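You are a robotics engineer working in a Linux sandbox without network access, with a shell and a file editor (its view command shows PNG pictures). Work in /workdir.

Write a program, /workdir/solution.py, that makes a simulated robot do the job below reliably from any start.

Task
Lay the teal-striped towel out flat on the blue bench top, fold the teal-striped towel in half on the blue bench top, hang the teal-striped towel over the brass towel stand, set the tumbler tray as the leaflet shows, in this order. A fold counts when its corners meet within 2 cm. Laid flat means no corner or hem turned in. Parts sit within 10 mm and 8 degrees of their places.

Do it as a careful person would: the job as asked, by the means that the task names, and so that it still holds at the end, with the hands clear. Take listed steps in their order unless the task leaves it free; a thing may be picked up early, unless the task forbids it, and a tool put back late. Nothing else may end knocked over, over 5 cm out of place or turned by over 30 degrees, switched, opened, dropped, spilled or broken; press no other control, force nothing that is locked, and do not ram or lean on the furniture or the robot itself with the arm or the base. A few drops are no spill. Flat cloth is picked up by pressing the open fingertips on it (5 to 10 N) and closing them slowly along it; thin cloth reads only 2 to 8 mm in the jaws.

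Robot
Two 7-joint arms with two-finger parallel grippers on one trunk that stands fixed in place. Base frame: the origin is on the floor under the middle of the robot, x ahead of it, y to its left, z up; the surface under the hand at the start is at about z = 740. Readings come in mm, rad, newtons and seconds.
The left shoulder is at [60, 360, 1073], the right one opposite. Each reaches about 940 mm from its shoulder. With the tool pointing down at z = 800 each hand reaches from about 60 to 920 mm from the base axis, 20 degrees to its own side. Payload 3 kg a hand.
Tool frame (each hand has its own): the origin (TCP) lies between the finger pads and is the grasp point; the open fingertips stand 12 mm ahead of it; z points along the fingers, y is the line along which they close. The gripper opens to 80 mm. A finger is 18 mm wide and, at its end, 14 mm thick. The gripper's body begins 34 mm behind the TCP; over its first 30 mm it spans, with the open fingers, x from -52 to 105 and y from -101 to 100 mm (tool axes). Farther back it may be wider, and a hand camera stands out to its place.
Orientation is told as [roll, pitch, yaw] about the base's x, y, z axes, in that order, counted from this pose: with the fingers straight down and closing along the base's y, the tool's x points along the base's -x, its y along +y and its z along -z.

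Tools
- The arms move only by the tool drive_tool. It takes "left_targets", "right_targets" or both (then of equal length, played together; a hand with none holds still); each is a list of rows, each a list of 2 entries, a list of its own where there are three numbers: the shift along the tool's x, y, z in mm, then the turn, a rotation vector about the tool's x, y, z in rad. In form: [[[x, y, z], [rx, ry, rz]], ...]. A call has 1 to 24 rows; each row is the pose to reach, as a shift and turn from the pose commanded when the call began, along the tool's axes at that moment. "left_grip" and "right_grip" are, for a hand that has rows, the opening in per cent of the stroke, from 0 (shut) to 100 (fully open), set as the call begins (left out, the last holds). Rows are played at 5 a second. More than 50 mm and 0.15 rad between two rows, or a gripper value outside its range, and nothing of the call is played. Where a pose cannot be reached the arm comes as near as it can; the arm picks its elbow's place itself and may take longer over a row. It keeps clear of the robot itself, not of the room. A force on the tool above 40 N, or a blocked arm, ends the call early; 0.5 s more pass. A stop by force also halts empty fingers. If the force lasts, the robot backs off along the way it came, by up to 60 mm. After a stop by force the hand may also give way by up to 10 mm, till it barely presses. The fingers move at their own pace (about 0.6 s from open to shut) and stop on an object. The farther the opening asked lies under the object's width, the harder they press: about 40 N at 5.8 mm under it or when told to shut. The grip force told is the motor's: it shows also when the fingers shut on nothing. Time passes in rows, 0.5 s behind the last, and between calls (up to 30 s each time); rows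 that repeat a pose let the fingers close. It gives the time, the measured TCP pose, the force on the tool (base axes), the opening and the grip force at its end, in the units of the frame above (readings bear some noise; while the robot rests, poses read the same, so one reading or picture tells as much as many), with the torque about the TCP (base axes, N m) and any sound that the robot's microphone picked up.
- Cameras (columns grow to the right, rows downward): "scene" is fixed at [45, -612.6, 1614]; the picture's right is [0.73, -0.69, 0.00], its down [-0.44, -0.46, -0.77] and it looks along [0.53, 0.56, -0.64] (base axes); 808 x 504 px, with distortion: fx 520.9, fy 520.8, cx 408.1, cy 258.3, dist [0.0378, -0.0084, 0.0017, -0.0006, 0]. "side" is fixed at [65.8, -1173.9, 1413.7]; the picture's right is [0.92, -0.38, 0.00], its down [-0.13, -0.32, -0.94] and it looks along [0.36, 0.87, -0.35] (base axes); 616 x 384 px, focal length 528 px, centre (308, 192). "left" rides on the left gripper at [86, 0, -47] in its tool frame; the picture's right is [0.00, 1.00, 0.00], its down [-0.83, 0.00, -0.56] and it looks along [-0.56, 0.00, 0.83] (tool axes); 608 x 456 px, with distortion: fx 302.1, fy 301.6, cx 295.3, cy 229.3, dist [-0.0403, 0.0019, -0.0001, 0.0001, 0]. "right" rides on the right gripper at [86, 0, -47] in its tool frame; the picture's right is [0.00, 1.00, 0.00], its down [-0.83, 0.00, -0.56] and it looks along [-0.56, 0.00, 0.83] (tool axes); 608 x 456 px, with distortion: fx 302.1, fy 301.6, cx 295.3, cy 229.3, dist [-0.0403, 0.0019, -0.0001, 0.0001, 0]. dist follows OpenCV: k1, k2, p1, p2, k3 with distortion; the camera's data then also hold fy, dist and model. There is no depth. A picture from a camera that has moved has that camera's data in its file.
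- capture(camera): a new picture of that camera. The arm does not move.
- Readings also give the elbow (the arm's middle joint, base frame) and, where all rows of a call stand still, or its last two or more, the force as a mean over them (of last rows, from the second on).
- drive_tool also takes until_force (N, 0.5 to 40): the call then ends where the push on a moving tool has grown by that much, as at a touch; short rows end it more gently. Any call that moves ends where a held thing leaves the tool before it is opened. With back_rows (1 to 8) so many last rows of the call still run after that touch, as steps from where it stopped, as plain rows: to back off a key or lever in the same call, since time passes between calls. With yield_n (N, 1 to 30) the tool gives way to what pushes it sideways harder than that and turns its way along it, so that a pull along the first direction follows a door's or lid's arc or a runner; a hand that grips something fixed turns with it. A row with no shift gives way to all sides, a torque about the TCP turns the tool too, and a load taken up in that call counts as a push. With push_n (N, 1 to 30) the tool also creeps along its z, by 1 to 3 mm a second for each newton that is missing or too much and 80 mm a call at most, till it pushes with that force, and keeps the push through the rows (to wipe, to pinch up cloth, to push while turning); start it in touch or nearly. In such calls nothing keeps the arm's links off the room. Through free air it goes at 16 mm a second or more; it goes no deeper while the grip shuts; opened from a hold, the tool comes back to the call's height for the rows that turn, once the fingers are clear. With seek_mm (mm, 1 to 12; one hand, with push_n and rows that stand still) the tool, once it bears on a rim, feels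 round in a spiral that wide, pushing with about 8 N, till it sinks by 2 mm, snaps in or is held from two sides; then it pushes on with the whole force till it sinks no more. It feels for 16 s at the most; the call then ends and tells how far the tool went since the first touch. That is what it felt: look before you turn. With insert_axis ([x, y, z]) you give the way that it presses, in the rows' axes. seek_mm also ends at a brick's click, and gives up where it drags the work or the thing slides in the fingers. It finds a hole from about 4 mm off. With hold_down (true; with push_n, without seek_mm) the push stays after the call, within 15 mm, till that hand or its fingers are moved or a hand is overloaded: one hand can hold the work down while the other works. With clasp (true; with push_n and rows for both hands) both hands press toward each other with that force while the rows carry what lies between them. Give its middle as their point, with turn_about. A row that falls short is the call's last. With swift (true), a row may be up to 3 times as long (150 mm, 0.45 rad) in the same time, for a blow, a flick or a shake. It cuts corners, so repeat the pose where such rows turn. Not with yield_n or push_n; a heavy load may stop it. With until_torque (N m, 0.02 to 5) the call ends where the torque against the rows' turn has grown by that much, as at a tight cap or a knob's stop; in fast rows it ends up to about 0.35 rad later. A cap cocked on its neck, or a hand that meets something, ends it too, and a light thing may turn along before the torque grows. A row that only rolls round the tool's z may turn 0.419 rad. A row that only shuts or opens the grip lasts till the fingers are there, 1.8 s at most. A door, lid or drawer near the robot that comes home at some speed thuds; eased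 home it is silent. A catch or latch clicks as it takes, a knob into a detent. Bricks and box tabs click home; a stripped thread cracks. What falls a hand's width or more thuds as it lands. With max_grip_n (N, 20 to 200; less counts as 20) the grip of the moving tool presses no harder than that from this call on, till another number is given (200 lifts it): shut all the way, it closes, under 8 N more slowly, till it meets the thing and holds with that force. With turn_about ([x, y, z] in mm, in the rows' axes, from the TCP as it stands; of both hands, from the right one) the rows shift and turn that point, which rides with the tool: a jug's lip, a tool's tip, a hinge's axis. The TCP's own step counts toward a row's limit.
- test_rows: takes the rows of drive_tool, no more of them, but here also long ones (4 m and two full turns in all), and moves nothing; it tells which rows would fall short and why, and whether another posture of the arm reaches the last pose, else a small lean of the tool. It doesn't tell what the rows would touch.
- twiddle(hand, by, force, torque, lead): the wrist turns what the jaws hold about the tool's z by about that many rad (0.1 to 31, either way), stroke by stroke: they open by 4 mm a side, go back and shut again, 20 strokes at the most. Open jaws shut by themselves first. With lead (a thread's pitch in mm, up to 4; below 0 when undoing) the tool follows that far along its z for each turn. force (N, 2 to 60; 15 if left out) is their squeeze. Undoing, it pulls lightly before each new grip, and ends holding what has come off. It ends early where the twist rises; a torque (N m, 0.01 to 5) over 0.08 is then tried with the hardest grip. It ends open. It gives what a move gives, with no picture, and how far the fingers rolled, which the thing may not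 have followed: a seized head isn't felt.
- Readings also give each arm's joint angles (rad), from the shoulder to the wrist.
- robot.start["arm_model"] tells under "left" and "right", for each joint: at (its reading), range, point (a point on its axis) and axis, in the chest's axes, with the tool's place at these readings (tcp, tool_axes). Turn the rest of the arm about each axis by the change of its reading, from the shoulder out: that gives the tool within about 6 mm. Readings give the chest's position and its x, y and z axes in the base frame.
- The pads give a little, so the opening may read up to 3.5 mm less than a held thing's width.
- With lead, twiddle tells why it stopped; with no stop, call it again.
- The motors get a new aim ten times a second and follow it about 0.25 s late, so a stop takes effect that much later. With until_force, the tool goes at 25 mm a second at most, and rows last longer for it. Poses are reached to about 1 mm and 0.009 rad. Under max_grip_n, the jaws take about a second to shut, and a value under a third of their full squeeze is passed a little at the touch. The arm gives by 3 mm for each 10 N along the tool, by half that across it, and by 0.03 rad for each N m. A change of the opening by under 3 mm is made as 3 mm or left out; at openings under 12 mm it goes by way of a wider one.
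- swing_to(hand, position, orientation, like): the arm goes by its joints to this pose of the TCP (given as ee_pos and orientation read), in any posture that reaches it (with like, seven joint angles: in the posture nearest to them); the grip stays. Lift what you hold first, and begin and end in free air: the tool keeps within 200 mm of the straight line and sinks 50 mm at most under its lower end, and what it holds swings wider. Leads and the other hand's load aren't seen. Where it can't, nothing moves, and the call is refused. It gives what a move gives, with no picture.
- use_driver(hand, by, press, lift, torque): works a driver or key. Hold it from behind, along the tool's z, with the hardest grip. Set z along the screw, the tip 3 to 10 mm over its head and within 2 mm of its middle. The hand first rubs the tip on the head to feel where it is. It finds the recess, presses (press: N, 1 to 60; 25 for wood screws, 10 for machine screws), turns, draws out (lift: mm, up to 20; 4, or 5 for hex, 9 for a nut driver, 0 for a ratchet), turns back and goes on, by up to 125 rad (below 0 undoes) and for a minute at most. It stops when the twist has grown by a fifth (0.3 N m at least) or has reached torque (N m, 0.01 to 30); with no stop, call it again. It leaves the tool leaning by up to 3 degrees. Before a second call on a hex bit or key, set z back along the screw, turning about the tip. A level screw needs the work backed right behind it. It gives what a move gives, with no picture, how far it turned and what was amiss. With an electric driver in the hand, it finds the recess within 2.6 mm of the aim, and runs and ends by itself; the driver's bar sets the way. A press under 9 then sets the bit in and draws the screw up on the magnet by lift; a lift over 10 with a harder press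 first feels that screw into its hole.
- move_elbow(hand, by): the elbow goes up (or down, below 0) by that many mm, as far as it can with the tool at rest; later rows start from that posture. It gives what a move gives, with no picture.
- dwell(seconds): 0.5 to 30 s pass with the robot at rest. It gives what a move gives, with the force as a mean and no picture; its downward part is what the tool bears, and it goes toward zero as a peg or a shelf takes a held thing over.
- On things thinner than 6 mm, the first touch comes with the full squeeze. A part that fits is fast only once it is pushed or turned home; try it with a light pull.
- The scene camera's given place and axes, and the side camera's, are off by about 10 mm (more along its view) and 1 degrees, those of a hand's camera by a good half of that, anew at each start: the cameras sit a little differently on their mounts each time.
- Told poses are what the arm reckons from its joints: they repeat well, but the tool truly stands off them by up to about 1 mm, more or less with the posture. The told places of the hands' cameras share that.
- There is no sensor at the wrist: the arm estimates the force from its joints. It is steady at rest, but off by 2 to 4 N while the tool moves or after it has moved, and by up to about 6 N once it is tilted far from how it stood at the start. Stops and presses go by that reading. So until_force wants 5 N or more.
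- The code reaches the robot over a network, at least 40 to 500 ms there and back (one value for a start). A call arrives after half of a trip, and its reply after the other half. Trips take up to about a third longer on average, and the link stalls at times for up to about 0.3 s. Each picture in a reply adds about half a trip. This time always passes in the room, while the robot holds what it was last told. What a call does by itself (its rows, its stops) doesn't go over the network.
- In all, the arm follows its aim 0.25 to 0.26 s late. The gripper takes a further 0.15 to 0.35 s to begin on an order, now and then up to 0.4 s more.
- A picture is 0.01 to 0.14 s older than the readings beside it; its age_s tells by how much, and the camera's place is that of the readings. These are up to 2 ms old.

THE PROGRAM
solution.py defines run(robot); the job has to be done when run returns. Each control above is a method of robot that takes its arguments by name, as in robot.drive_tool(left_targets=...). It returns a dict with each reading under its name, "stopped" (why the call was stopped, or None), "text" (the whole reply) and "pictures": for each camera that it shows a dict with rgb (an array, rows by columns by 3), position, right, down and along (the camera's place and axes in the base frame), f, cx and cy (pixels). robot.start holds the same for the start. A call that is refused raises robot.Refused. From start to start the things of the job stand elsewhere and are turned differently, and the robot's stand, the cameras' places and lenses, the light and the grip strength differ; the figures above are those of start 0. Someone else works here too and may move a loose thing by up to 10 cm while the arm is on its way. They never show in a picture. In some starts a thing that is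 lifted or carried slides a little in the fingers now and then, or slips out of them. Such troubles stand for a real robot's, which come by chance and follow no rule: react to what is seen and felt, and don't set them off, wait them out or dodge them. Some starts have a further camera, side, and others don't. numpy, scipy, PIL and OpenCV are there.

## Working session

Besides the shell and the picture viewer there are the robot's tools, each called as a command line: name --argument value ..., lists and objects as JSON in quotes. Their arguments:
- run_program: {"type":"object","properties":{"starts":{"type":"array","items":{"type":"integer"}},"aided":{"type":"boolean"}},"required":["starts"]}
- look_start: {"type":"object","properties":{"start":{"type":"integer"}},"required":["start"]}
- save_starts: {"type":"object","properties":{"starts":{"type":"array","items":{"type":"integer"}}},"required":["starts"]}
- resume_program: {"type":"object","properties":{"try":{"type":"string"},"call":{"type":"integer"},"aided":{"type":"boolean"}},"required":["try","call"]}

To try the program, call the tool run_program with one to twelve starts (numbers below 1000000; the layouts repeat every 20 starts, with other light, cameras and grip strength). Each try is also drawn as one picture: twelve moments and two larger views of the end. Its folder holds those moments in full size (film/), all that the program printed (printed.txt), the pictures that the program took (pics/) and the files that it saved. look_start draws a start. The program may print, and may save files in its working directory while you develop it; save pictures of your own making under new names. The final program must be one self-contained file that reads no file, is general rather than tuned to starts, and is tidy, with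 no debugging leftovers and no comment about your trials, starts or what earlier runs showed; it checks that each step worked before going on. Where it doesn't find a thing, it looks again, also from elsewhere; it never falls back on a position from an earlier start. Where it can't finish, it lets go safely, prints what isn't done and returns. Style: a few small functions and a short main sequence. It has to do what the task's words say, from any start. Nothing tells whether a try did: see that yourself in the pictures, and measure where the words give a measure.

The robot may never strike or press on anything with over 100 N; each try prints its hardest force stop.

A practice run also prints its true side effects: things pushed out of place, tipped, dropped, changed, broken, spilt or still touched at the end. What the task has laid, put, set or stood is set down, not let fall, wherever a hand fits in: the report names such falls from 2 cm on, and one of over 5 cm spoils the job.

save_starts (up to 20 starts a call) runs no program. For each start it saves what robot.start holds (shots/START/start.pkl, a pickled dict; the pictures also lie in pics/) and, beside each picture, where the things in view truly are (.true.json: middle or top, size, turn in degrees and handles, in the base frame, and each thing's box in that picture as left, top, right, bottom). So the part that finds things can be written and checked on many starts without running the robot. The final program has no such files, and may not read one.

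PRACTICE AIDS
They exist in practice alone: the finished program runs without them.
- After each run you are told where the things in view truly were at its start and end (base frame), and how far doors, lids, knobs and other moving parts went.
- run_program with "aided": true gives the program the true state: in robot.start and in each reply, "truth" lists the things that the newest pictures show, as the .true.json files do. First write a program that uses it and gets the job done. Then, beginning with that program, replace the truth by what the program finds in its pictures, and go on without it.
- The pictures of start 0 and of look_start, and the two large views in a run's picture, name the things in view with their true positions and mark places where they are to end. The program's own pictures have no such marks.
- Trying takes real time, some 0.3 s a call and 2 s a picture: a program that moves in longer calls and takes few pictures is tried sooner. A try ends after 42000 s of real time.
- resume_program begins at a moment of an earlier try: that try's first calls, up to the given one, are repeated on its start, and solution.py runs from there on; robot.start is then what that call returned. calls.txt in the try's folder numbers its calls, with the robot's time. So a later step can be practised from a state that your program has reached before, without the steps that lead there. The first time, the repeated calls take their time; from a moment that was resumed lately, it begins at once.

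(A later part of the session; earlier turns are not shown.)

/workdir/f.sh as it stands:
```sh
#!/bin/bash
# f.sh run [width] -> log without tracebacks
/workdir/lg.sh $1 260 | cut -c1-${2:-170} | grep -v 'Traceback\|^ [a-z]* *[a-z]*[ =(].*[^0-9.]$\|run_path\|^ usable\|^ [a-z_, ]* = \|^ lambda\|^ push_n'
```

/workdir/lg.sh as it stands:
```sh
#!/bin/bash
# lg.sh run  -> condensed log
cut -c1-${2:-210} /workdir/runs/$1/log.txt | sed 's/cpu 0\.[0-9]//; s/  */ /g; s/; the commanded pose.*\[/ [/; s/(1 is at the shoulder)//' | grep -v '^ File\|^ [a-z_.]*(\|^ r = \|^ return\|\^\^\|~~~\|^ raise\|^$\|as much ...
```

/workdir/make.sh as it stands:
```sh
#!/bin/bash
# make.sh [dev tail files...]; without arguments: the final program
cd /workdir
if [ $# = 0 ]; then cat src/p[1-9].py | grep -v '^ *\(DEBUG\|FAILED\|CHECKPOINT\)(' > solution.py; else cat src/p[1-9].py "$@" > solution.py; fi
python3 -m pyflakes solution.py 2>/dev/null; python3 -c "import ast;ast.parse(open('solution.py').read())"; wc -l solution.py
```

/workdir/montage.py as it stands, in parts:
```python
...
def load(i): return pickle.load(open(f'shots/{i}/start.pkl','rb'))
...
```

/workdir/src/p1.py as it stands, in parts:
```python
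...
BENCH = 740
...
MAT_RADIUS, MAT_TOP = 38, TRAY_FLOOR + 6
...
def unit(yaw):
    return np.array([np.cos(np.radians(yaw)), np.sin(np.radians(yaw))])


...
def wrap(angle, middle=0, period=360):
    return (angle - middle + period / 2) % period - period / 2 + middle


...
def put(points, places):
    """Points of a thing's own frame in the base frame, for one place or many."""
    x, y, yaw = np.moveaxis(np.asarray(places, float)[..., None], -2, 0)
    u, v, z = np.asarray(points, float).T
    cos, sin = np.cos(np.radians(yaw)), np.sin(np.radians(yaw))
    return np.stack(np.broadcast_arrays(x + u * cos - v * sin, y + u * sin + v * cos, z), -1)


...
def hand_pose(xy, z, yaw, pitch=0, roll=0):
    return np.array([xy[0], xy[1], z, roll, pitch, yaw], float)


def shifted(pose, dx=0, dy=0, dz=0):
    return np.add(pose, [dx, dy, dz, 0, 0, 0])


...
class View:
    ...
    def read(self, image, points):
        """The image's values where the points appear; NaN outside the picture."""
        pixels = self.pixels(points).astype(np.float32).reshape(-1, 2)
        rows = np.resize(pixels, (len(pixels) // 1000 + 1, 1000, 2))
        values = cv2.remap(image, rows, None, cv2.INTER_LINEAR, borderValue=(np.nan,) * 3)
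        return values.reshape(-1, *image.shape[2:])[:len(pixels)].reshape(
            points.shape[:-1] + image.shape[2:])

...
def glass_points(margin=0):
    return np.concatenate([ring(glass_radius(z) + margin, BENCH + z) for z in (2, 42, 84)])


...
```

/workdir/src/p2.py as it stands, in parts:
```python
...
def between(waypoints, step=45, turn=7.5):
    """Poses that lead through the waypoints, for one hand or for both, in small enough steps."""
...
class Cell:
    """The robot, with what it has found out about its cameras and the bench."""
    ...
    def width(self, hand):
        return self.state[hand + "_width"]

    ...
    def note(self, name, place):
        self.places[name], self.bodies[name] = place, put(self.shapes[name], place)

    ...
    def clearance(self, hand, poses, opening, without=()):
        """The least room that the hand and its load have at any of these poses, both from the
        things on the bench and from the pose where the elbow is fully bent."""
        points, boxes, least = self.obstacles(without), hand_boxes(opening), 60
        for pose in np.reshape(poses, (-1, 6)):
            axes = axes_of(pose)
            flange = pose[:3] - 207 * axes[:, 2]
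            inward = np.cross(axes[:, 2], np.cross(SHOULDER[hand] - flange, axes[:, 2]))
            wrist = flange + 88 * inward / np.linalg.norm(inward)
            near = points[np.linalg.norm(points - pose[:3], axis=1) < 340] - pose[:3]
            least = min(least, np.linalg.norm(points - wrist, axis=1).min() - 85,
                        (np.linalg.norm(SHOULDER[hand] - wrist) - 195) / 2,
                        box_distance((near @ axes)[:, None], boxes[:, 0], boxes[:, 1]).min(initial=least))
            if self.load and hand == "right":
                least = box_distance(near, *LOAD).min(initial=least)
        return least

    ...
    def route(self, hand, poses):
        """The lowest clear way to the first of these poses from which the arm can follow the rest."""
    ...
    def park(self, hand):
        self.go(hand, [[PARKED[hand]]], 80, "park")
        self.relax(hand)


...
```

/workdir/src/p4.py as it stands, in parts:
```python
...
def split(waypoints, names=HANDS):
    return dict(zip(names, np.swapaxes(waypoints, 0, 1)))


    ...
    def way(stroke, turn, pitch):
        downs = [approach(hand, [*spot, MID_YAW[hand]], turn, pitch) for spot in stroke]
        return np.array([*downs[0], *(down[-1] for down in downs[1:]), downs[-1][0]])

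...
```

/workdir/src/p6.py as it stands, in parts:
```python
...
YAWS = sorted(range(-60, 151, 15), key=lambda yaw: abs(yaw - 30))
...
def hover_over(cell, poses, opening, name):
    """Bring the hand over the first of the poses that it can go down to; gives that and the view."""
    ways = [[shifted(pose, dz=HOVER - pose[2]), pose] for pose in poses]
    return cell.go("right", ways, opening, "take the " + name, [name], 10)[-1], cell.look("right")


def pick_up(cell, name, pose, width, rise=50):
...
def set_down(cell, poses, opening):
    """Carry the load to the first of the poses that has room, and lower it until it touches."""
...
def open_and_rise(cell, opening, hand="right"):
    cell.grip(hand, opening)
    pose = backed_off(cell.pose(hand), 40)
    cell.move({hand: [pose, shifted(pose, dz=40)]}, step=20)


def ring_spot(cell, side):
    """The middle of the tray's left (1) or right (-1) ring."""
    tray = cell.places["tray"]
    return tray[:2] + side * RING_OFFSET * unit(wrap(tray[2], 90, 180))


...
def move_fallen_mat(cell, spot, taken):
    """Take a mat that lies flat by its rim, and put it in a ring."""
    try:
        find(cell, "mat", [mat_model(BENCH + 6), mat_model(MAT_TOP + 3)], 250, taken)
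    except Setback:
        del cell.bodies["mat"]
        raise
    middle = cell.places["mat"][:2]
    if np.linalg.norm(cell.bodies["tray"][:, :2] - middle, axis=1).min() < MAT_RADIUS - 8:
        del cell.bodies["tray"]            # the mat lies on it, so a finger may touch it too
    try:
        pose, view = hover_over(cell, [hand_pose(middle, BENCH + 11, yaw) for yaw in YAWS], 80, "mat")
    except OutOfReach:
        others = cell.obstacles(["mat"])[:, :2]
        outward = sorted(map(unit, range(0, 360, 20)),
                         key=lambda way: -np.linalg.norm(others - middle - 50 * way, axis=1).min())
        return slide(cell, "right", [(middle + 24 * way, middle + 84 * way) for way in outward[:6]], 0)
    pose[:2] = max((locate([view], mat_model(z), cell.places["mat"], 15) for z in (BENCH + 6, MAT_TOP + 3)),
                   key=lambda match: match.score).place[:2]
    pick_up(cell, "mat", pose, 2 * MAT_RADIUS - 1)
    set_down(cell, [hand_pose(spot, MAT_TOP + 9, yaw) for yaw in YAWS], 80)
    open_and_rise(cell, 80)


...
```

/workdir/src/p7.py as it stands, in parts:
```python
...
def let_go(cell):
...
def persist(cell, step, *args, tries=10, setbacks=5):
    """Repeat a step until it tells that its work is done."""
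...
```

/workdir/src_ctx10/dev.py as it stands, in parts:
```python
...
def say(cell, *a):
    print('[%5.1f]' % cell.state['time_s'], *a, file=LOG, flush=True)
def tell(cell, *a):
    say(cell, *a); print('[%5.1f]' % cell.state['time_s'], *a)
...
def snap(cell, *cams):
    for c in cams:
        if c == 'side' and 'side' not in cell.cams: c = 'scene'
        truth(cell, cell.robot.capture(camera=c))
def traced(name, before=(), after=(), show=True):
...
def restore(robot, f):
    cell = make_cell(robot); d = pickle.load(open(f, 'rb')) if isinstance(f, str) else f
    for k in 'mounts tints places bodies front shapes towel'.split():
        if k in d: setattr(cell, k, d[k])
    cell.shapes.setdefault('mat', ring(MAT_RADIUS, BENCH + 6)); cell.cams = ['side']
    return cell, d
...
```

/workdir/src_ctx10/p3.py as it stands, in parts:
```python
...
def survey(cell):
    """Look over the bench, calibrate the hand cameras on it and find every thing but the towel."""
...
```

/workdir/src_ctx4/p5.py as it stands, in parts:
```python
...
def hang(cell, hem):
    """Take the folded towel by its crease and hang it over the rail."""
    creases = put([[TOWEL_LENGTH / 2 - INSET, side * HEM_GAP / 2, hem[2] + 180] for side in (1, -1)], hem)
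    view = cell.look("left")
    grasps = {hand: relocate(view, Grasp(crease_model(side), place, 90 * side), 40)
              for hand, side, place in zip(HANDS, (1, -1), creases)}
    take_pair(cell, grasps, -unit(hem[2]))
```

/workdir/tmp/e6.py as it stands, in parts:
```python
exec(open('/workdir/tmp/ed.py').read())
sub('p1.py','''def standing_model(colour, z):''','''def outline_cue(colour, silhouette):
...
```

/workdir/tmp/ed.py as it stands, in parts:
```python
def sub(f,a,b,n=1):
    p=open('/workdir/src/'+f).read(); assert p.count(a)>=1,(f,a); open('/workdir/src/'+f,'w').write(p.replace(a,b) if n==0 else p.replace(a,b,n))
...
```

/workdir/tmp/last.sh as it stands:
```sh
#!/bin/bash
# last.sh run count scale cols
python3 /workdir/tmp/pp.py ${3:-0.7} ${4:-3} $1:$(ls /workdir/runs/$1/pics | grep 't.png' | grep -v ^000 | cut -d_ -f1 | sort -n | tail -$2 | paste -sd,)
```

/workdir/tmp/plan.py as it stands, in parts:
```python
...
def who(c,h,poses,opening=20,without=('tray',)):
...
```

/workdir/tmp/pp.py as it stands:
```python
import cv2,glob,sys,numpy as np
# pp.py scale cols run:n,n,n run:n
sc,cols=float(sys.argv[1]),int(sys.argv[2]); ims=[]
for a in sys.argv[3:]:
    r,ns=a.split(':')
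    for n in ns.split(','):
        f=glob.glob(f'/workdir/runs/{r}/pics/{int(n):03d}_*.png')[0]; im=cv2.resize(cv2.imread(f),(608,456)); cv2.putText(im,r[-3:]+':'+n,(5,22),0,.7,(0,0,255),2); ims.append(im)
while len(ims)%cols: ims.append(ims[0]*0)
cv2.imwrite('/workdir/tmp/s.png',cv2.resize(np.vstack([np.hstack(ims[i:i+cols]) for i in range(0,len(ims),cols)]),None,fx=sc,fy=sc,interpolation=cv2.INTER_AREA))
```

View /workdir/runs/070_start606/film.png

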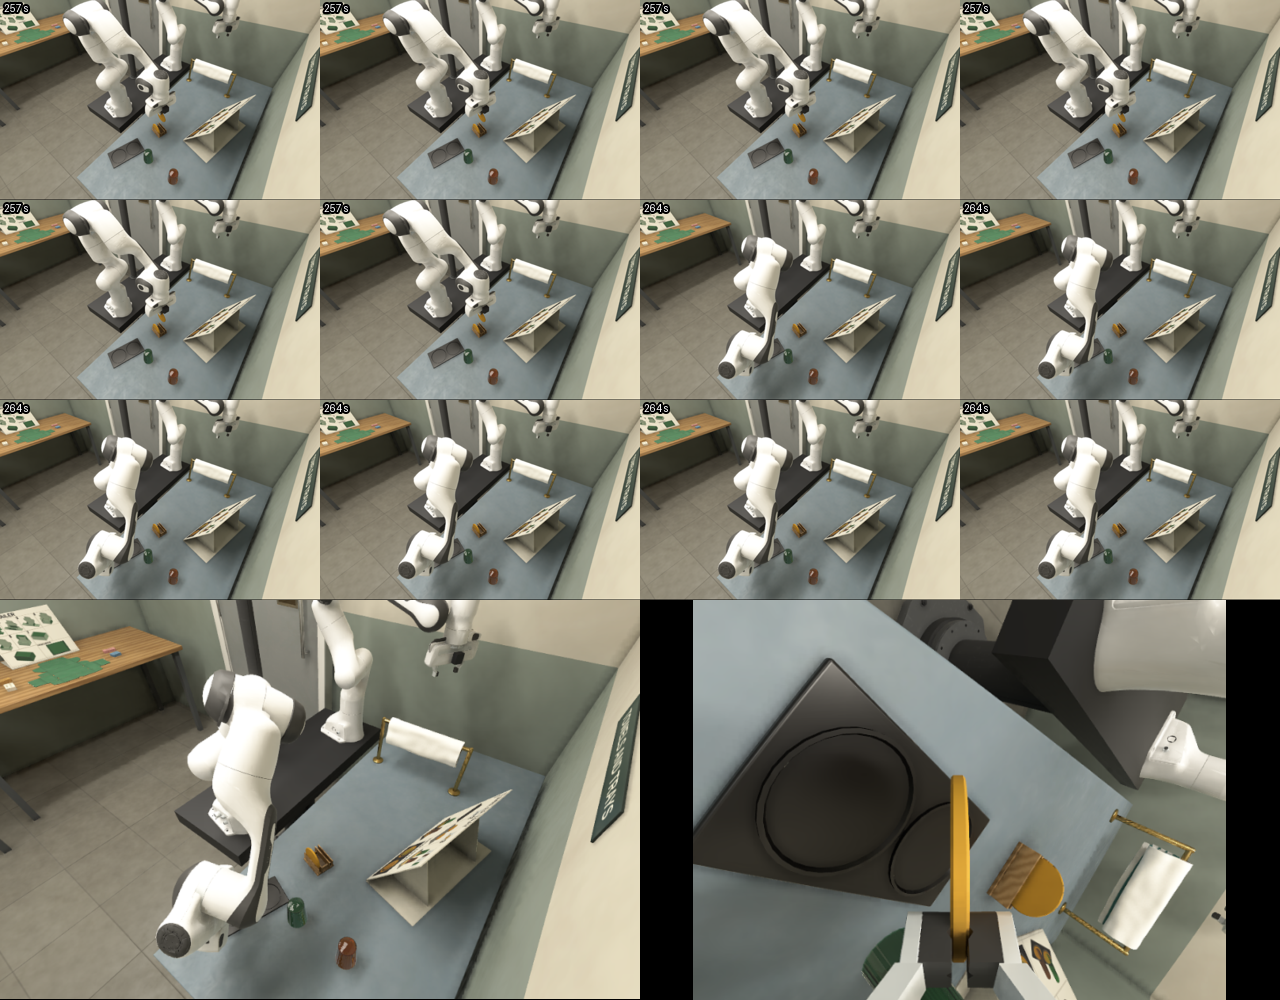

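```bash
cd /workdir && sed -n 168,176p runs/068_start606/calls.txt; cat > src/t.py <<'E'
for n in 'slide pick_up set_down lay_mat stand_up'.split(): traced(n)
def run(robot):
    cell, d = restore(robot, '/workdir/runs/068_start606/hang.pkl'); cell.state = dict(robot.start)
    cell.note('mat', np.array([340, -600, 0.])); cell.setbacks = 1
    persist(cell, mat_step, -1, [], tries=14, setbacks=7); snap(cell, 'side')
E
./make.sh src/dev.py src/t.py
```

```text
168 261.6 s capture
169 262.0 s test_rows
170 265.9 s drive_tool
171 266.1 s capture
172 266.7 s test_rows
173 268.2 s drive_tool
174 268.4 s capture
175 268.8 s test_rows
176 274.0 s drive_tool
1750 solution.py
```

resume_program --try "068_start606" --call 170

```text
start 606: the program ran to its end; ended at 298 s after 25 calls; force stops 1, the hardest at 40 N; side effects: none; picture: runs/071_start606/film.png
truly, at the start (base frame, mm): 
truly, at the end (base frame, mm):
```

```bash
cd /workdir && ./f.sh 071_start606 200 | grep -v "posture\| edge -\?1 \|search green\|search brown"; tmp/last.sh 071_start606 4
```

```text
 search tray or mat -> [ 330.7 -588.7 68.6] 0.73
 locate mat [ 313. -632. 0.] 24 -> [ 326.3 -646.6 0. ] 0.98
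[280.1] slide right L [ 421. 450. 1120. 0. 0. -33.] 80.0 R [ 312. -632. 855. 0. -0. 65.] 0.0 
 search tray or mat -> [ 330.5 -588.7 68.4] 0.83
 locate mat [ 313. -632. 0.] 24 -> [ 317.3 -637.3 0. ] 0.97
 [292.6] stop/sound: stopped in row 1 (right hand): the force on the tool passed its limit at 40 N (the readings are from after the stop) []
[295.3] slide right L [ 421. 450. 1120. 0. 0. -33.] 80.0 R [ 313. -633. 856. 0. -0. 65.] 0.0 
 search tray or mat -> [ 330.1 -588.4 68.5] 0.83
 locate mat [ 313. -632. 0.] 24 -> [ 315.6 -635.5 0. ] 0.98
```

View /workdir/tmp/s.png

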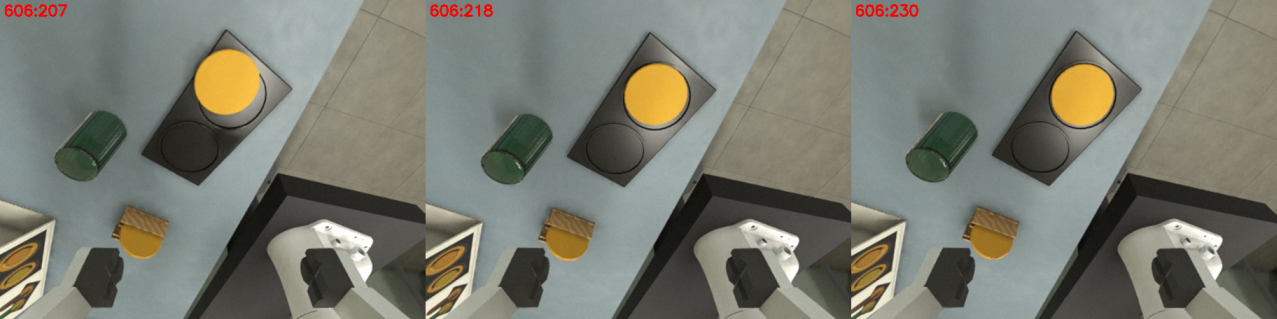

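```bash
cd /workdir && python3 - <<'E'
exec(open('/workdir/tmp/ed.py').read())
sub('p6.py','''    if np.linalg.norm(cell.bodies["tray"]''','''    poses = sorted((hand_pose(middle, BENCH + 11, yaw) for yaw in YAWS),
                   key=lambda pose: -min(cell.clearance("right", pose, 80, ["mat"]), 10))
    if np.linalg.norm(cell.bodies["tray"]''')
sub('p6.py','hover_over(cell, [hand_pose(middle, BENCH + 11, yaw) for yaw in YAWS], 80, "mat")','hover_over(cell, poses, 80, "mat")')
E
grep -n "lay_mat" runs/068_start607/log.txt | cut -c1-50; cat > src/t.py <<'E'
for n in 'slide pick_up set_down lay_mat stand_up'.split(): traced(n)
def run(robot):
    cell, d = restore(robot, '/workdir/runs/068_start606/survey.pkl'); cell.state = dict(robot.start)
    cell.park('left')
    persist(cell, mat_step, -1, [], tries=14, setbacks=7)
    for along, across in ((25, 50), (25, 62), (-20, 70), (0, 0), (-105, 0), (-60, -58)):
        tray = cell.places['tray']; yaw = wrap(tray[2], 90, 180)
        pose = hover_over(cell, [hand_pose(ring_spot(cell, -1), BENCH + 11, y) for y in YAWS], 80, 'tray')[0]
        pick_up(cell, 'mat', pose, 75)
        spot = tray[:2] + along * unit(yaw) + across * unit(yaw - 90)
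        set_down(cell, [hand_pose(spot, MAT_TOP + 9, y) for y in YAWS], 80); open_and_rise(cell, 80)
        say(cell, 'PLACED', along, across); cell.touch_ups = 0
        persist(cell, mat_step, -1, [], tries=14, setbacks=7)
        tell(cell, 'OK', along, across)
E
./make.sh src/dev.py src/t.py; head -14 runs/068_start606/calls.txt
```

```text
64:[278.8] lay_mat  L [ 420.  450. 1120.    0.    
74:[312.8] lay_mat  L [ 420.  450. 1120.    0.    
1761 solution.py
1 0.1 s capture
2 0.5 s capture
3 3.1 s drive_tool
4 3.4 s capture
5 3.7 s capture
6 6.3 s drive_tool
7 6.6 s capture
8 6.9 s capture
9 10.7 s drive_tool
10 10.9 s capture
11 11.3 s capture
12 15.3 s capture
13 15.6 s test_rows
14 17.3 s drive_tool
```

resume_program --try "068_start606" --call 11

```text
start 606: the program crashed; ended at 93 s after 54 calls; force stops 0; side effects: set coaster0 is still touched; picture: runs/072_start606/film.png
truly, at the start (base frame, mm): 
truly, at the end (base frame, mm): 
[ 33.6] SETBACK stopped in row 14 (right hand): the held thing left the tool; the commanded pose is now the measured one mat_step>lay_mat>set_down>go>move
Traceback (most recent call last):
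  File "solution.py", line 1758, in run
    set_down(cell, [hand_pose(spot, MAT_TOP + 9, y) for y in YAWS], 80); open_and_rise(cell, 80)
    ~~~~~~~~^^^^^^^^^^^^^^^^^^^^^^^^^^^^^^^^^^^^^^^^^^^^^^^^^^^^^^^^^^^
  File "solution.py", line 1691, in g
    r = f(cell, *a, **k)
  File "solution.py", line 1450, in set_down
    pose = cell.go("right", ways, opening, "set the %s down" % name, ["tray"], 10)[-1]
           ~~~~~~~^^^^^^^^^^^^^^^^^^^^^^^^^^^^^^^^^^^^^^^^^^^^^^^^^^^^^^^^^^^^^^^^
  File "solution.py", line 607, in go
    way = choose(ways, lambda way: self.clearance(hand, between(way, 25), opening, without),
  File "solution.py", line 633, in choose
    raise OutOfReach("there is no room to " + what)
<run_path>.OutOfReach: there is no room to set the mat down
```

```bash
cd /workdir && cat > src/t.py <<'E'
for n in 'slide pick_up set_down lay_mat stand_up'.split(): traced(n)
def run(robot):
    cell, d = restore(robot, '/workdir/runs/068_start606/survey.pkl'); cell.state = dict(robot.start)
    cell.park('left')
    persist(cell, mat_step, -1, [], tries=14, setbacks=7)
    for along, across, fake in ((5, 44, 0), (-10, 60, 0), (-30, 72, 0), (0, 0, 0), (-105, 0, 0), (-40, -58, 0), (-40, 52, 1), (-30, 66, 1)):
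        tray = cell.places['tray']; yaw = wrap(tray[2], 90, 180)
        pose = hover_over(cell, [hand_pose(ring_spot(cell, -1), BENCH + 11, y) for y in YAWS], 80, 'tray')[0]
        pick_up(cell, 'mat', pose, 75)
        spot = tray[:2] + along * unit(yaw) + across * unit(yaw - 90)
        set_down(cell, [hand_pose(spot, MAT_TOP + 9, y) for y in YAWS], 80); open_and_rise(cell, 80)
        say(cell, 'PLACED', along, across); cell.touch_ups = 0
        if fake: cell.bodies['fake'] = put(glass_points(), [*(spot + 85 * unit(yaw - 50)), 0])
        persist(cell, mat_step, -1, [], tries=14, setbacks=7)
        cell.bodies.pop('fake', None)
        tell(cell, 'OK', along, across)
E
./make.sh src/dev.py src/t.py
```

```text
1763 solution.py
```

resume_program --try "068_start606" --call 11

```text
start 606: the program crashed; ended at 61 s after 33 calls; force stops 0; side effects: set coaster0 is still touched; picture: runs/073_start606/film.png
truly, at the start (base frame, mm): 
truly, at the end (base frame, mm): 
Traceback (most recent call last):
  File "solution.py", line 1758, in run
    set_down(cell, [hand_pose(spot, MAT_TOP + 9, y) for y in YAWS], 80); open_and_rise(cell, 80)
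    ~~~~~~~~^^^^^^^^^^^^^^^^^^^^^^^^^^^^^^^^^^^^^^^^^^^^^^^^^^^^^^^^^^^
  File "solution.py", line 1691, in g
    r = f(cell, *a, **k)
  File "solution.py", line 1450, in set_down
    pose = cell.go("right", ways, opening, "set the %s down" % name, ["tray"], 10)[-1]
           ~~~~~~~^^^^^^^^^^^^^^^^^^^^^^^^^^^^^^^^^^^^^^^^^^^^^^^^^^^^^^^^^^^^^^^^
  File "solution.py", line 607, in go
    way = choose(ways, lambda way: self.clearance(hand, between(way, 25), opening, without),
  File "solution.py", line 633, in choose
    raise OutOfReach("there is no room to " + what)
<run_path>.OutOfReach: there is no room to set the mat down
```

```bash
cd /workdir && tail -12 runs/073_start606/log.txt | cut -c1-250; cat tmp/plan.py | head -40
```

```text
    search tray or mat -> [ 329.2 -587.8   69.1] 0.82
    locate mat [ 312. -632.    0.] 24 -> [0. 0. 0.] 0.00
    locate mat [ 404. -325.  -16.] 12 -> [ 402.7 -325.   -16.8] 0.90
[ 30.1] pick_up mat  L [ 420.  449. 1119.   -0.    0.  -33.] 80.0 R [ 402. -324.  920.    0.    0.  -17.] 5.2 cpu 0.0
    [37.1] stop/sound: stopped in row 6 (right hand): the force on the tool changed by as much as was asked; the commanded pose now lies on the row's line, as far along as the tool got []
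[ 37.1] set_down  L [ 420.  449. 1119.   -0.    0.  -33.] 80.0 R [ 318. -642.  803.   43.    0.   30.] 5.2 cpu 0.1
[ 43.2] lay_mat  L [ 420.  449. 1119.   -0.    0.  -33.] 80.0 R [ 326. -656.  882.   43.    0.   30.] 76.2 cpu 0.1
    search tray or mat -> [ 329.5 -587.7   68.9] 0.82
    locate mat [ 313. -632.    0.] 24 -> [ 310.9 -629.8    0. ] 0.70
    [52.2] stop/sound: stopped in row 13 (right hand): the force on the tool changed by as much as was asked; the commanded pose now lies on the row's line, as far along as the tool got []
[ 56.1] pick_up mat  L [ 420.  449. 1119.   -0.    0.  -33.] 80.0 R [ 312. -631.  801.    0.    0.   30.] 71.2 cpu 0.0
import pickle,time,glob
exec(''.join(open(f).read() for f in sorted(glob.glob('/workdir/src/p[1-9].py'))+['/workdir/src/layouts.py']))
np.set_printoptions(precision=0,suppress=True,linewidth=200)
class R: start={}
def mk(s):
    c=Cell(R); layout(c,s); c.reaches=lambda p:True
    return c
def who(c,h,poses,opening=20,without=('tray',)):
    out=[]
    for p in poses:
        best=(99,'')
        for n in c.bodies:
            if n in without: continue
            r=c.clearance(h,[p],opening,[m for m in c.bodies if m!=n])
            best=min(best,(r,n))
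        sv=c.bodies; c.bodies={'x':np.array([[9e3,0,0]])}; r=c.clearance(h,[p],opening); c.bodies=sv
        if r<=best[0]+1e-6: best=(r,'sh')
        out.append('%s%d'%(best[1][:2],best[0]))
    return ' '.join(out)
```

```bash
cd /workdir && python3 - <<'E'
exec(open('tmp/plan.py').read())
d=pickle.load(open('runs/068_start606/survey.pkl','rb'))
c=Cell(R)
for k in 'places bodies front shapes towel'.split(): setattr(c,k,d[k])
for xy in ((373,-600),(390,-586)):
  print(xy, who(c,'right',[hand_pose(xy,MAT_TOP+9,y) for y in YAWS],80), YAWS)
c.load='mat'
print(who(c,'right',[hand_pose((373,-600),MAT_TOP+9,y) for y in YAWS],80))
print(c.bodies.keys())
E
```

```text
(373, -600) gr35 gr30 gr33 gr17 gr24 gr-1 gr7 gr-17 gr-11 gr-15 gr-18 gr-12 gr-12 gr-14 gr-5 [30, 15, 45, 0, 60, -15, 75, -30, 90, -45, 105, -60, 120, 135, 150]
(390, -586) gr14 gr10 gr11 gr0 gr3 gr-14 gr-10 gr-29 gr-28 gr-29 gr-29 gr-29 gr-29 gr-29 gr-15 [30, 15, 45, 0, 60, -15, 75, -30, 90, -45, 105, -60, 120, 135, 150]
gr35 gr30 gr33 gr17 gr24 gr-1 gr7 gr-17 gr-11 gr-15 gr-18 gr-12 gr-12 gr-14 gr-5
dict_keys(['leaflet', 'stand', 'tray', 'rack', 'green', 'brown'])
```

```bash
cd /workdir && python3 - <<'E'
exec(open('tmp/plan.py').read())
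d=pickle.load(open('runs/068_start606/survey.pkl','rb'))
c=Cell(R); c.reaches=lambda p:True
for k in 'places bodies front shapes towel'.split(): setattr(c,k,d[k])
c.state={'right_ee_pos':[312,-631,801],'right_orientation':np.radians([0,0,30]),'right_width':71}
c.load='mat'
p=hand_pose((373,-600),MAT_TOP+9,30); way=[shifted(p,dz=45),p]
print(c.clearance('right',between(way,25),80,['tray']), c.route('right',way))
E
grep -n "mat\"" src/p6.py | cut -c1-140
```

```text
35.742735859699124 None
88:            pick_up(cell, "mat", hand_pose(place, height, place[2]), 5, HOVER - height)
93:    cell.note("mat", cell.places["rack"])
94:    raise Setback("the rack shows no mat")
111:        find(cell, "mat", [mat_model(BENCH + 6), mat_model(MAT_TOP + 3)], 250, taken)
113:        del cell.bodies["mat"]
115:    middle = cell.places["mat"][:2]
117:                   key=lambda pose: -min(cell.clearance("right", pose, 80, ["mat"]), 10))
121:        pose, view = hover_over(cell, poses, 80, "mat")
123:        others = cell.obstacles(["mat"])[:, :2]
127:    pose[:2] = max((locate([view], mat_model(z), cell.places["mat"], 15) for z in (BENCH + 6, MAT_TOP + 3)),
129:    pick_up(cell, "mat", pose, 2 * MAT_RADIUS - 1)
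140:        cell.bodies.pop("mat", None)
145:    elif "mat" in cell.bodies:
```

```bash
cd /workdir && python3 - <<'E'
exec(open('tmp/plan.py').read())
d=pickle.load(open('runs/068_start606/survey.pkl','rb'))
c=Cell(R); c.reaches=lambda p:True
for k in 'places bodies front shapes towel'.split(): setattr(c,k,d[k])
c.state={'right_ee_pos':[312,-631,801],'right_orientation':np.radians([0,0,30]),'right_width':71}
c.load='mat'
p=hand_pose((373,-600),MAT_TOP+9,30); way=[shifted(p,dz=45),p]
s=c.pose('right'); print(s, c.clearance('right',[s,way[0]],71), who(c,'right',between([s,way[0]],10),71,()))
print(between([s,s,way[0]],25))
import inspect
E
sed -n 124,142p src/p2.py
```

```text
[ 312. -631.  801.    0.    0.   30.] -15.0 tr4 tr0 tr-5 tr-10 tr-15 tr-15 tr-15
[[ 332. -621.  803.    0.    0.   30.]
 [ 353. -610.  804.    0.    0.   30.]
 [ 373. -600.  806.    0.    0.   30.]]

    def grip(self, hand, opening, hold=2, **options):
        self.move({hand: [self.pose(hand)]}, opening, hold=hold, **options)

    def route(self, hand, poses):
        """The lowest clear way to the first of these poses from which the arm can follow the rest."""
        start, goal = self.pose(hand), poses[0]

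        def via(pose, height, out=0):
            radial = pose[:2] - SHOULDER[hand][:2]
            outward = max(out - np.linalg.norm(radial), 0) * unit(bearing(radial))
            return shifted(pose, *outward, max(height - pose[2], 0))
        middle = (start + goal) / 2
        routes = [[via(start, height, out), via(middle, height, 1.1 * out), via(goal, height, out), goal]
                  for height in (0, BENCH + 180, BENCH + 260, BENCH + 340) for out in (0, 360)]
        opening = self.width(hand)
        ends = max(self.clearance(hand, [start, goal], opening) - 2, -5)
        rooms = np.array([self.clearance(hand, between([start, *route], 25), opening) for route in routes])
        order = np.argsort(-np.minimum(rooms, min(25, ends)), kind="stable")
```

```bash
cd /workdir && python3 - <<'E'
exec(open('/workdir/tmp/ed.py').read())
sub('p2.py','''            if self.load and hand == "right":
                least = box''','''            if self.load and hand == "right" and self.width(hand) < 65:   # not a mat that is held flat
                least = box''')
E
./make.sh src/dev.py src/t.py
```

```text
1763 solution.py
```

resume_program --try "068_start606" --call 11

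```text
start 606: the program crashed; ended at 58 s after 34 calls; force stops 0; side effects: none; picture: runs/074_start606/film.png
truly, at the start (base frame, mm): 
truly, at the end (base frame, mm): 
Traceback (most recent call last):
  File "solution.py", line 1758, in run
    set_down(cell, [hand_pose(spot, MAT_TOP + 9, y) for y in YAWS], 80); open_and_rise(cell, 80)
    ~~~~~~~~^^^^^^^^^^^^^^^^^^^^^^^^^^^^^^^^^^^^^^^^^^^^^^^^^^^^^^^^^^^
  File "solution.py", line 1691, in g
    r = f(cell, *a, **k)
  File "solution.py", line 1451, in set_down
    cell.move({"right": [shifted(pose, dz=20)]}, step=15)
    ~~~~~~~~~^^^^^^^^^^^^^^^^^^^^^^^^^^^^^^^^^^^^^^^^^^^^
  File "solution.py", line 541, in move
    raise Setback(stopped)
<run_path>.Setback: stopped in row 2 (right hand): the held thing left the tool; the commanded pose is now the measured one
```

```bash
cd /workdir && cat > src/t.py <<'E'
for n in 'slide pick_up set_down lay_mat stand_up'.split(): traced(n)
def run(robot):
    cell, d = restore(robot, '/workdir/runs/068_start606/survey.pkl'); cell.state = dict(robot.start)
    cell.park('left')
    persist(cell, mat_step, -1, [], tries=14, setbacks=7)
    for along, across, fake in ((25, 50, 0), (25, 50, 0), (-10, 60, 0), (-30, 72, 0), (0, 0, 0), (-105, 0, 0), (-40, -58, 0), (-40, 52, 1), (-30, 66, 1)):
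        tray = cell.places['tray']; yaw = wrap(tray[2], 90, 180)
        spot = tray[:2] + along * unit(yaw) + across * unit(yaw - 90)
        try:
            pose = hover_over(cell, [hand_pose(ring_spot(cell, -1), BENCH + 11, y) for y in YAWS], 80, 'tray')[0]
            pick_up(cell, 'mat', pose, 74)
            set_down(cell, [hand_pose(spot, MAT_TOP + 9, y) for y in YAWS], 80); open_and_rise(cell, 80)
        except Setback as e:
            tell(cell, 'harness', e); let_go(cell)
        say(cell, 'PLACED', along, across); cell.touch_ups = 0
        if fake: cell.bodies['fake'] = put(glass_points(), [*(spot + 72 * unit(yaw - 50)), 0])
        persist(cell, mat_step, -1, [], tries=14, setbacks=7)
        cell.bodies.pop('fake', None)
        tell(cell, 'OK', along, across)
E
./make.sh src/dev.py src/t.py
```

```text
1766 solution.py
```

resume_program --try "068_start606" --call 11

```text
start 606: the program ran to its end; ended at 884 s after 634 calls; force stops 23, the hardest at 186 N; side effects: none; picture: runs/075_start606/film.png
truly, at the start (base frame, mm): 
truly, at the end (base frame, mm): 
[ 78.1] SETBACK stopped in row 1 (right hand): the force on the tool passed its limit at 60 N (the readings are from after the stop); th mat_step>move_fallen_mat>pick_up>grip>move
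[101.9] SETBACK stopped in row 1 (right hand): the force on the tool passed its limit at 44 N (the readings are from after the stop); th mat_step>move_fallen_mat>pick_up>grip>move
[171.3] OK 25 50
[211.5] SETBACK the fingers missed the mat mat_step>move_fallen_mat>pick_up
[234.3] SETBACK stopped in row 1 (right hand): the force on the tool passed its limit at 55 N (the readings are from after the stop); th mat_step>move_fallen_mat>pick_up>grip>move
[256.1] SETBACK stopped in row 1 (right hand): the force on the tool passed its limit at 40 N (the readings are from after the stop); th mat_step>move_fallen_mat>pick_up>grip>move
[288.1] SETBACK the fingers missed the mat mat_step>move_fallen_mat>pick_up
[357.9] OK 25 50
[402.2] SETBACK the fingers missed the mat mat_step>move_fallen_mat>pick_up
[427.5] SETBACK the fingers missed the mat mat_step>move_fallen_mat>pick_up
[490.2] OK -10 60
[525.6] SETBACK the fingers missed the mat mat_step>move_fallen_mat>pick_up
[571.9] OK -30 72
[637.4] OK 0 0
[650.6] harness stopped in row 2 (right hand): the held thing left the tool; the commanded pose is now the measured one
[660.2] OK -105 0
[695.8] SETBACK stopped in row 2 (right hand): the force on the tool passed its limit at 67 N (the readings are from after the stop); th mat_step>slide>press>move
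[720.9] SETBACK stopped in row 2 (right hand): the force on the tool passed its limit at 79 N (the readings are from after the stop); th mat_step>slide>press>move
[740.7] SETBACK stopped in row 1 (right hand): the force on the tool passed its limit at 41 N (the readings are from after the stop); th mat_step>slide>press>move
[763.9] OK -40 -58
[774.3] harness the fingers missed the mat
[796.6] OK -40 52
[883.6] OK -30 66
```

```bash
cd /workdir && ./f.sh 075_start606 170 | grep -v "posture\| edge -\?1 \|search green\|search brown\|During\|lay_down\|search mat" | sed 's/L \[[^]]*\] [0-9.]* //; s/(the readings.*//; s/the force on the tool//; s/; the commanded.*//' | awk '!/search tray/ || NR%1==0' | cut -c1-120
```

```text
 search tray or mat -> [ 329.3 -587.5 69.3] 0.81
 locate mat [ 313. -631. 0.] 24 -> [0. 0. 0.] 0.00
 locate mat [ 404. -325. -16.] 12 -> [ 402.9 -325. -16.6] 0.89
[ 30.1] pick_up mat R [ 402. -324. 920. 0. 0. -17.] 5.2 
[ 37.4] set_down R [ 318. -641. 799. 43. -0. 30.] 5.2 
[ 43.5] lay_mat R [ 326. -655. 879. 43. 0. 30.] 76.2 
 search tray or mat -> [ 329.5 -587.5 68.5] 0.83
 locate mat [ 312. -631. 0.] 24 -> [ 314.6 -632.5 0. ] 0.73
 [52.6] stop/sound: stopped in row 12 (right hand):  passed its limit at 40 N 
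[ 56.3] pick_up mat R [ 312. -631. 802. 0. 0. 30.] 71.5 
[ 60.8] set_down R [ 385. -584. 765. 0. -0. 30.] 71.5 
[ 64.0] PLACED 25 50
 search tray or mat -> [ 329.6 -588. 68.9] 0.75
 locate mat [ 313. -632. 0.] 24 -> [0. 0. 0.] 0.00
 locate mat [ 384. -583. -1.] 15 -> [ 384.5 -582.9 -1.2] 0.87
 locate mat [ 384. -583. -1.] 15 -> [ 380.8 -583.6 -1.2] 0.86
 [78.1] stop/sound: stopped in row 1 (right hand):  passed its limit at 60 N 
[ 78.1] SETBACK stopped in row 1 (right hand):  passed its limit at 60 N 
 search tray or mat -> [ 330.9 -588.8 68.1] 0.74
 locate mat [ 313. -632. 0.] 24 -> [0. 0. 0.] 0.00
 locate mat [ 396. -598. 18.] 15 -> [ 395.9 -598.8 18. ] 0.92
 locate mat [ 396. -598. 18.] 15 -> [ 392.9 -600.9 18. ] 0.92
 [101.9] stop/sound: stopped in row 1 (right hand):  passed its limit at 44 N 
[101.9] SETBACK stopped in row 1 (right hand):  passed its limit at 44 N 
 search tray or mat -> [ 335.2 -592.2 67.2] 0.84
 locate mat [ 317. -636. 0.] 24 -> [0. 0. 0.] 0.00
[135.3] slide right R [ 482. -684. 852. 0. 0. 65.] 0.0 
 search tray or mat -> [ 334.2 -594.2 66.4] 0.81
 locate mat [ 315. -637. 0.] 24 -> [0. 0. 0.] 0.00
 locate mat [ 465. -667. 47.] 15 -> [ 465.2 -666.3 47. ] 1.00
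 locate mat [ 465. -667. 47.] 15 -> [ 462.7 -668.7 47. ] 0.84
[159.6] pick_up mat R [ 465. -666. 799. 0. 0. 45.] 72.0 
 [164.6] stop/sound: stopped in row 7 (right hand):  passed its limit at 41 N 
[164.6] set_down R [ 315. -638. 761. 0. 0. 30.] 72.0 
 search tray or mat -> [ 334.8 -592.9 67.2] 0.80
 locate mat [ 317. -636. 0.] 24 -> [ 316.1 -633.5 0. ] 0.67
[171.3] OK 25 50
[185.0] pick_up mat R [ 317. -636. 802. -0. 0. 30.] 71.5 
[191.0] set_down R [ 391. -588. 765. 0. 0. 30.] 71.5 
[194.2] PLACED 25 50
 search tray or mat -> [ 334.9 -593.2 66.9] 0.74
 locate mat [ 316. -636. 0.] 24 -> [0. 0. 0.] 0.00
 locate mat [ 390. -588. -9.] 15 -> [ 391.7 -587. -9.2] 0.85
 locate mat [ 390. -588. -9.] 15 -> [ 387.2 -587.6 -9.2] 0.83
[211.5] SETBACK the fingers missed the mat mat_step>move_fallen_mat>pick_up
 search tray or mat -> [ 336.2 -595.2 66.4] 0.74
 locate mat [ 317. -638. 0.] 24 -> [0. 0. 0.] 0.00
 locate mat [ 390. -588. 17.] 15 -> [ 391.4 -585.9 16.6] 0.86
 locate mat [ 390. -588. 17.] 15 -> [ 387.4 -586.3 16.6] 0.85
 [232.2] stop/sound: stopped in row 13 (right hand):  passed its limit at 41 N 
 [234.3] stop/sound: stopped in row 1 (right hand):  passed its limit at 55 N 
[234.3] SETBACK stopped in row 1 (right hand):  passed its limit at 55 N 
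 search tray or mat -> [ 335.5 -594.1 66. ] 0.76
 locate mat [ 316. -637. 0.] 24 -> [0. 0. 0.] 0.00
 locate mat [ 391. -595. 14.] 15 -> [ 396.3 -593.9 14.1] 0.86
 locate mat [ 391. -595. 14.] 15 -> [ 393.4 -595.4 14.1] 0.89
 [256.1] stop/sound: stopped in row 1 (right hand):  passed its limit at 40 N 
[256.1] SETBACK stopped in row 1 (right hand):  passed its limit at 40 N 
 search tray or mat -> [ 335.8 -594.3 67.2] 0.73
 locate mat [ 318. -638. 0.] 24 -> [0. 0. 0.] 0.00
 locate mat [ 407. -607. 19.] 15 -> [ 409.2 -606.3 19.2] 0.91
 locate mat [ 407. -607. 19.] 15 -> [ 407. -608.7 19.2] 0.93
[288.1] SETBACK the fingers missed the mat mat_step>move_fallen_mat>pick_up
 search tray or mat -> [ 334.8 -593.7 66.6] 0.80
 locate mat [ 316. -637. 0.] 24 -> [0. 0. 0.] 0.00
[321.3] slide right R [ 491. -674. 853. -0. 0. 65.] 0.0 
 search tray or mat -> [ 334.8 -593.2 67.2] 0.81
 locate mat [ 317. -636. 0.] 24 -> [0. 0. 0.] 0.00
 locate mat [ 470. -657. 53.] 15 -> [ 470.2 -656.6 52.6] 1.00
 locate mat [ 470. -657. 53.] 15 -> [ 468.7 -659.6 52.6] 0.84
[344.2] pick_up mat R [ 470. -657. 800. 0. 0. 60.] 71.5 
 [350.9] stop/sound: stopped in row 7 (right hand):  passed its limit at 40 N 
[350.9] set_down R [ 316. -637. 762. -0. 0. 30.] 71.5 
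 search tray or mat -> [ 334.5 -593.4 67.2] 0.82
 locate mat [ 316. -637. 0.] 24 -> [ 316.2 -633.3 0. ] 0.66
[357.9] OK 25 50
 [367.0] stop/sound: stopped in row 12 (right hand):  passed its limit at 40 N 
[371.1] pick_up mat R [ 316. -638. 801. 0. -0. 30.] 71.5 
[375.8] set_down R [ 386. -626. 764. -0. 0. 30.] 71.5 
[379.1] PLACED -10 60
 search tray or mat -> [ 334.8 -593.8 66.9] 0.75
 locate mat [ 316. -637. 0.] 24 -> [0. 0. 0.] 0.00
 locate mat [ 384. -626. -1.] 15 -> [ 384.2 -625.2 -1.1] 0.88
 locate mat [ 384. -626. -1.] 15 -> [ 383.6 -627.3 -1.1] 0.91
 [395.1] stop/sound: stopped in row 14 (right hand):  passed its limit at 42 N 
[402.2] SETBACK the fingers missed the mat mat_step>move_fallen_mat>pick_up
 search tray or mat -> [ 342.1 -594.9 67.8] 0.76
 locate mat [ 324. -638. 0.] 24 -> [0. 0. 0.] 0.00
 locate mat [ 402. -630. 53.] 15 -> [ 403.4 -629.5 52.6] 0.94
 locate mat [ 402. -630. 53.] 15 -> [ 402.5 -633.2 52.6] 0.92
 [424.5] stop/sound: stopped in row 12 (right hand):  passed its limit at 40 N 
[427.5] SETBACK the fingers missed the mat mat_step>move_fallen_mat>pick_up
 search tray or mat -> [ 341.2 -594.3 67.8] 0.80
 locate mat [ 323. -638. 0.] 24 -> [0. 0. 0.] 0.00
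[458.9] slide right R [ 490. -691. 852. -0. -0. 65.] 0.0 
 search tray or mat -> [ 341. -594. 67.8] 0.82
 locate mat [ 323. -637. 0.] 24 -> [0. 0. 0.] 0.00
 locate mat [ 471. -674. 45.] 15 -> [ 469.5 -673.8 45.3] 1.00
 locate mat [ 471. -674. 45.] 15 -> [ 467.4 -676.5 45.3] 0.82
[479.3] pick_up mat R [ 470. -674. 799. -0. 0. 45.] 71.5 
 [485.0] stop/sound: stopped in row 7 (right hand):  passed its limit at 51 N 
[485.0] set_down R [ 323. -637. 762. -0. 0. 30.] 71.5 
 search tray or mat -> [ 340.9 -593.6 68.4] 0.83
 locate mat [ 324. -637. 0.] 24 -> [ 326.3 -637.1 0. ] 0.71
[490.2] OK -10 60
[502.0] pick_up mat R [ 324. -637. 801. 0. 0. 30.] 71.5 
[507.3] set_down R [ 397. -648. 764. -0. -0. 30.] 71.5 
[510.5] PLACED -30 72
 search tray or mat -> [ 341.5 -593.8 67.9] 0.75
 locate mat [ 324. -637. 0.] 24 -> [0. 0. 0.] 0.00
 locate mat [ 396. -646. 15.] 15 -> [ 397.1 -646.8 14.9] 0.94
 locate mat [ 396. -646. 15.] 15 -> [ 394.3 -649.2 14.9] 0.89
[525.6] SETBACK the fingers missed the mat mat_step>move_fallen_mat>pick_up
 search tray or mat -> [ 342.6 -594.9 67.8] 0.83
 locate mat [ 325. -638. 0.] 24 -> [0. 0. 0.] 0.00
 locate mat [ 411. -666. 4.] 15 -> [ 412.2 -665.8 4. ] 1.00
 locate mat [ 411. -666. 4.] 15 -> [ 409.5 -664. 4. ] 0.85
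 [554.2] stop/sound: stopped in row 14 (right hand):  passed its limit at 40 N 
[558.8] pick_up mat R [ 412. -666. 801. 0. 0. -30.] 71.5 
 [565.1] stop/sound: stopped in row 7 (right hand):  passed its limit at 40 N 
[565.1] set_down R [ 325. -638. 761. 0. 0. 30.] 71.5 
 search tray or mat -> [ 342.2 -594.6 68.6] 0.84
 locate mat [ 325. -638. 0.] 24 -> [ 324.5 -641.1 0. ] 0.90
[571.9] OK -30 72
[585.2] pick_up mat R [ 325. -638. 801. 0. -0. 30.] 71.5 
[589.6] set_down R [ 342. -594. 765. 0. 0. 30.] 71.5 
[592.8] PLACED 0 0
 search tray or mat -> [ 342.5 -594.5 68.4] 0.82
 locate mat [ 325. -638. 0.] 24 -> [ 342.3 -595.7 0. ] 0.90
[607.2] slide right R [ 324. -639. 853. 0. 0. 65.] 0.0 
 search tray or mat -> [ 342.1 -595.2 67.8] 0.82
 locate mat [ 324. -639. 0.] 24 -> [ 330.9 -623.3 0. ] 0.93
[621.0] slide right R [ 324. -639. 855. 0. 0. 65.] 0.0 
 search tray or mat -> [ 342. -595.5 67.9] 0.86
 locate mat [ 324. -639. 0.] 24 -> [ 327.6 -629.6 0. ] 0.94
 [632.8] stop/sound: stopped in row 1 (right hand):  passed its limit at 42 N 
[635.2] slide right R [ 324. -640. 856. -0. 0. 65.] 0.0 
 search tray or mat -> [ 342.2 -595. 68.6] 0.83
 locate mat [ 325. -639. 0.] 24 -> [ 326.7 -636. 0. ] 0.94
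[637.4] OK 0 0
 [650.6] stop/sound: stopped in row 2 (right hand): the held thing left the tool []
[650.6] harness stopped in row 2 (right hand): the held thing left the tool
[656.8] PLACED -105 0
 search tray or mat -> [ 342.1 -595.3 67.8] 0.83
 locate mat [ 324. -639. 0.] 24 -> [ 328.3 -640.2 0. ] 0.96
[660.2] OK -105 0
[673.0] pick_up mat R [ 324. -638. 801. 0. -0. 30.] 71.5 
[678.1] set_down R [ 274. -610. 765. 0. 0. 30.] 71.5 
[681.4] PLACED -40 -58
 search tray or mat -> [ 341.5 -595.4 68.6] 0.76
 locate mat [ 324. -639. 0.] 24 -> [ 281.8 -612. 0. ] 0.60
 [694.7] stop/sound: stopped in row 5 (right hand):  passed its limit at 117 N 
 [695.8] stop/sound: stopped in row 2 (right hand):  passed its limit at 67 N 
[695.8] SETBACK stopped in row 2 (right hand):  passed its limit at 67 N 
 search tray or mat -> [ 341.1 -593.8 67.8] 0.73
 locate mat [ 323. -637. 0.] 24 -> [ 296.1 -620.6 0. ] 0.81
 [719.7] stop/sound: stopped in row 2 (right hand):  passed its limit at 47 N 
 [720.9] stop/sound: stopped in row 2 (right hand):  passed its limit at 79 N 
[720.9] SETBACK stopped in row 2 (right hand):  passed its limit at 79 N 
 search tray or mat -> [ 341.3 -595.4 67.8] 0.74
 locate mat [ 324. -639. 0.] 24 -> [ 298.7 -625. 0. ] 0.93
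 [739.5] stop/sound: stopped in row 3 (right hand):  passed its limit at 83 N 
 [740.7] stop/sound: stopped in row 1 (right hand):  passed its limit at 41 N 
[740.7] SETBACK stopped in row 1 (right hand):  passed its limit at 41 N 
 search tray or mat -> [ 340.9 -594.9 67.9] 0.77
 locate mat [ 323. -638. 0.] 24 -> [ 309.6 -632.3 0. ] 0.82
[761.8] slide right R [ 322. -640. 855. -0. -0. 65.] 0.0 
 search tray or mat -> [ 341.6 -594.5 67.8] 0.83
 locate mat [ 324. -638. 0.] 24 -> [ 317.3 -636.9 0. ] 0.77
[763.9] OK -40 -58
[774.3] harness the fingers missed the mat
[780.4] PLACED -40 52
 search tray or mat -> [ 341.1 -594.9 67.8] 0.82
 locate mat [ 323. -638. 0.] 24 -> [ 317. -637.1 0. ] 0.77
[794.7] slide right R [ 324. -639. 855. -0. 0. 40.] 0.0 
 search tray or mat -> [ 341. -594.3 68.4] 0.82
 locate mat [ 324. -638. 0.] 24 -> [ 323.7 -635. 0. ] 0.71
[796.6] OK -40 52
 [803.6] stop/sound: stopped in row 12 (right hand):  passed its limit at 40 N 
[807.4] pick_up mat R [ 324. -638. 801. 0. 0. 30.] 71.5 
[812.5] set_down R [ 391. -646. 764. 0. -0. 30.] 71.5 
[816.7] PLACED -30 66
 search tray or mat -> [ 341.7 -594.4 67.8] 0.75
 locate mat [ 324. -638. 0.] 24 -> [0. 0. 0.] 0.00
 [836.2] stop/sound: stopped in row 6 (right hand):  passed its limit at 186 N 
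[838.8] slide right R [ 307. -675. 853. 0. 0. 40.] 0.0 
 search tray or mat -> [ 339.7 -596.7 68.1] 0.70
 locate mat [ 322. -640. 0.] 24 -> [ 350.7 -665.2 0. ] 0.84
[852.8] slide right R [ 322. -640. 853. 0. 0. 40.] 0.0 
 search tray or mat -> [ 339. -595.7 67.8] 0.76
 locate mat [ 321. -639. 0.] 24 -> [ 328.7 -647.5 0. ] 0.72
[866.7] slide right R [ 322. -638. 854. 0. -0. 40.] 0.0 
 search tray or mat -> [ 339. -595.9 67.8] 0.82
 locate mat [ 321. -639. 0.] 24 -> [ 324.7 -644.9 0. ] 0.73
[881.7] slide right R [ 322. -639. 855. 1. -0. 40.] 0.0 
 search tray or mat -> [ 339. -595.4 67.8] 0.82
 locate mat [ 321. -639. 0.] 24 -> [ 324.4 -638.7 0. ] 0.74
[883.6] OK -30 66
```

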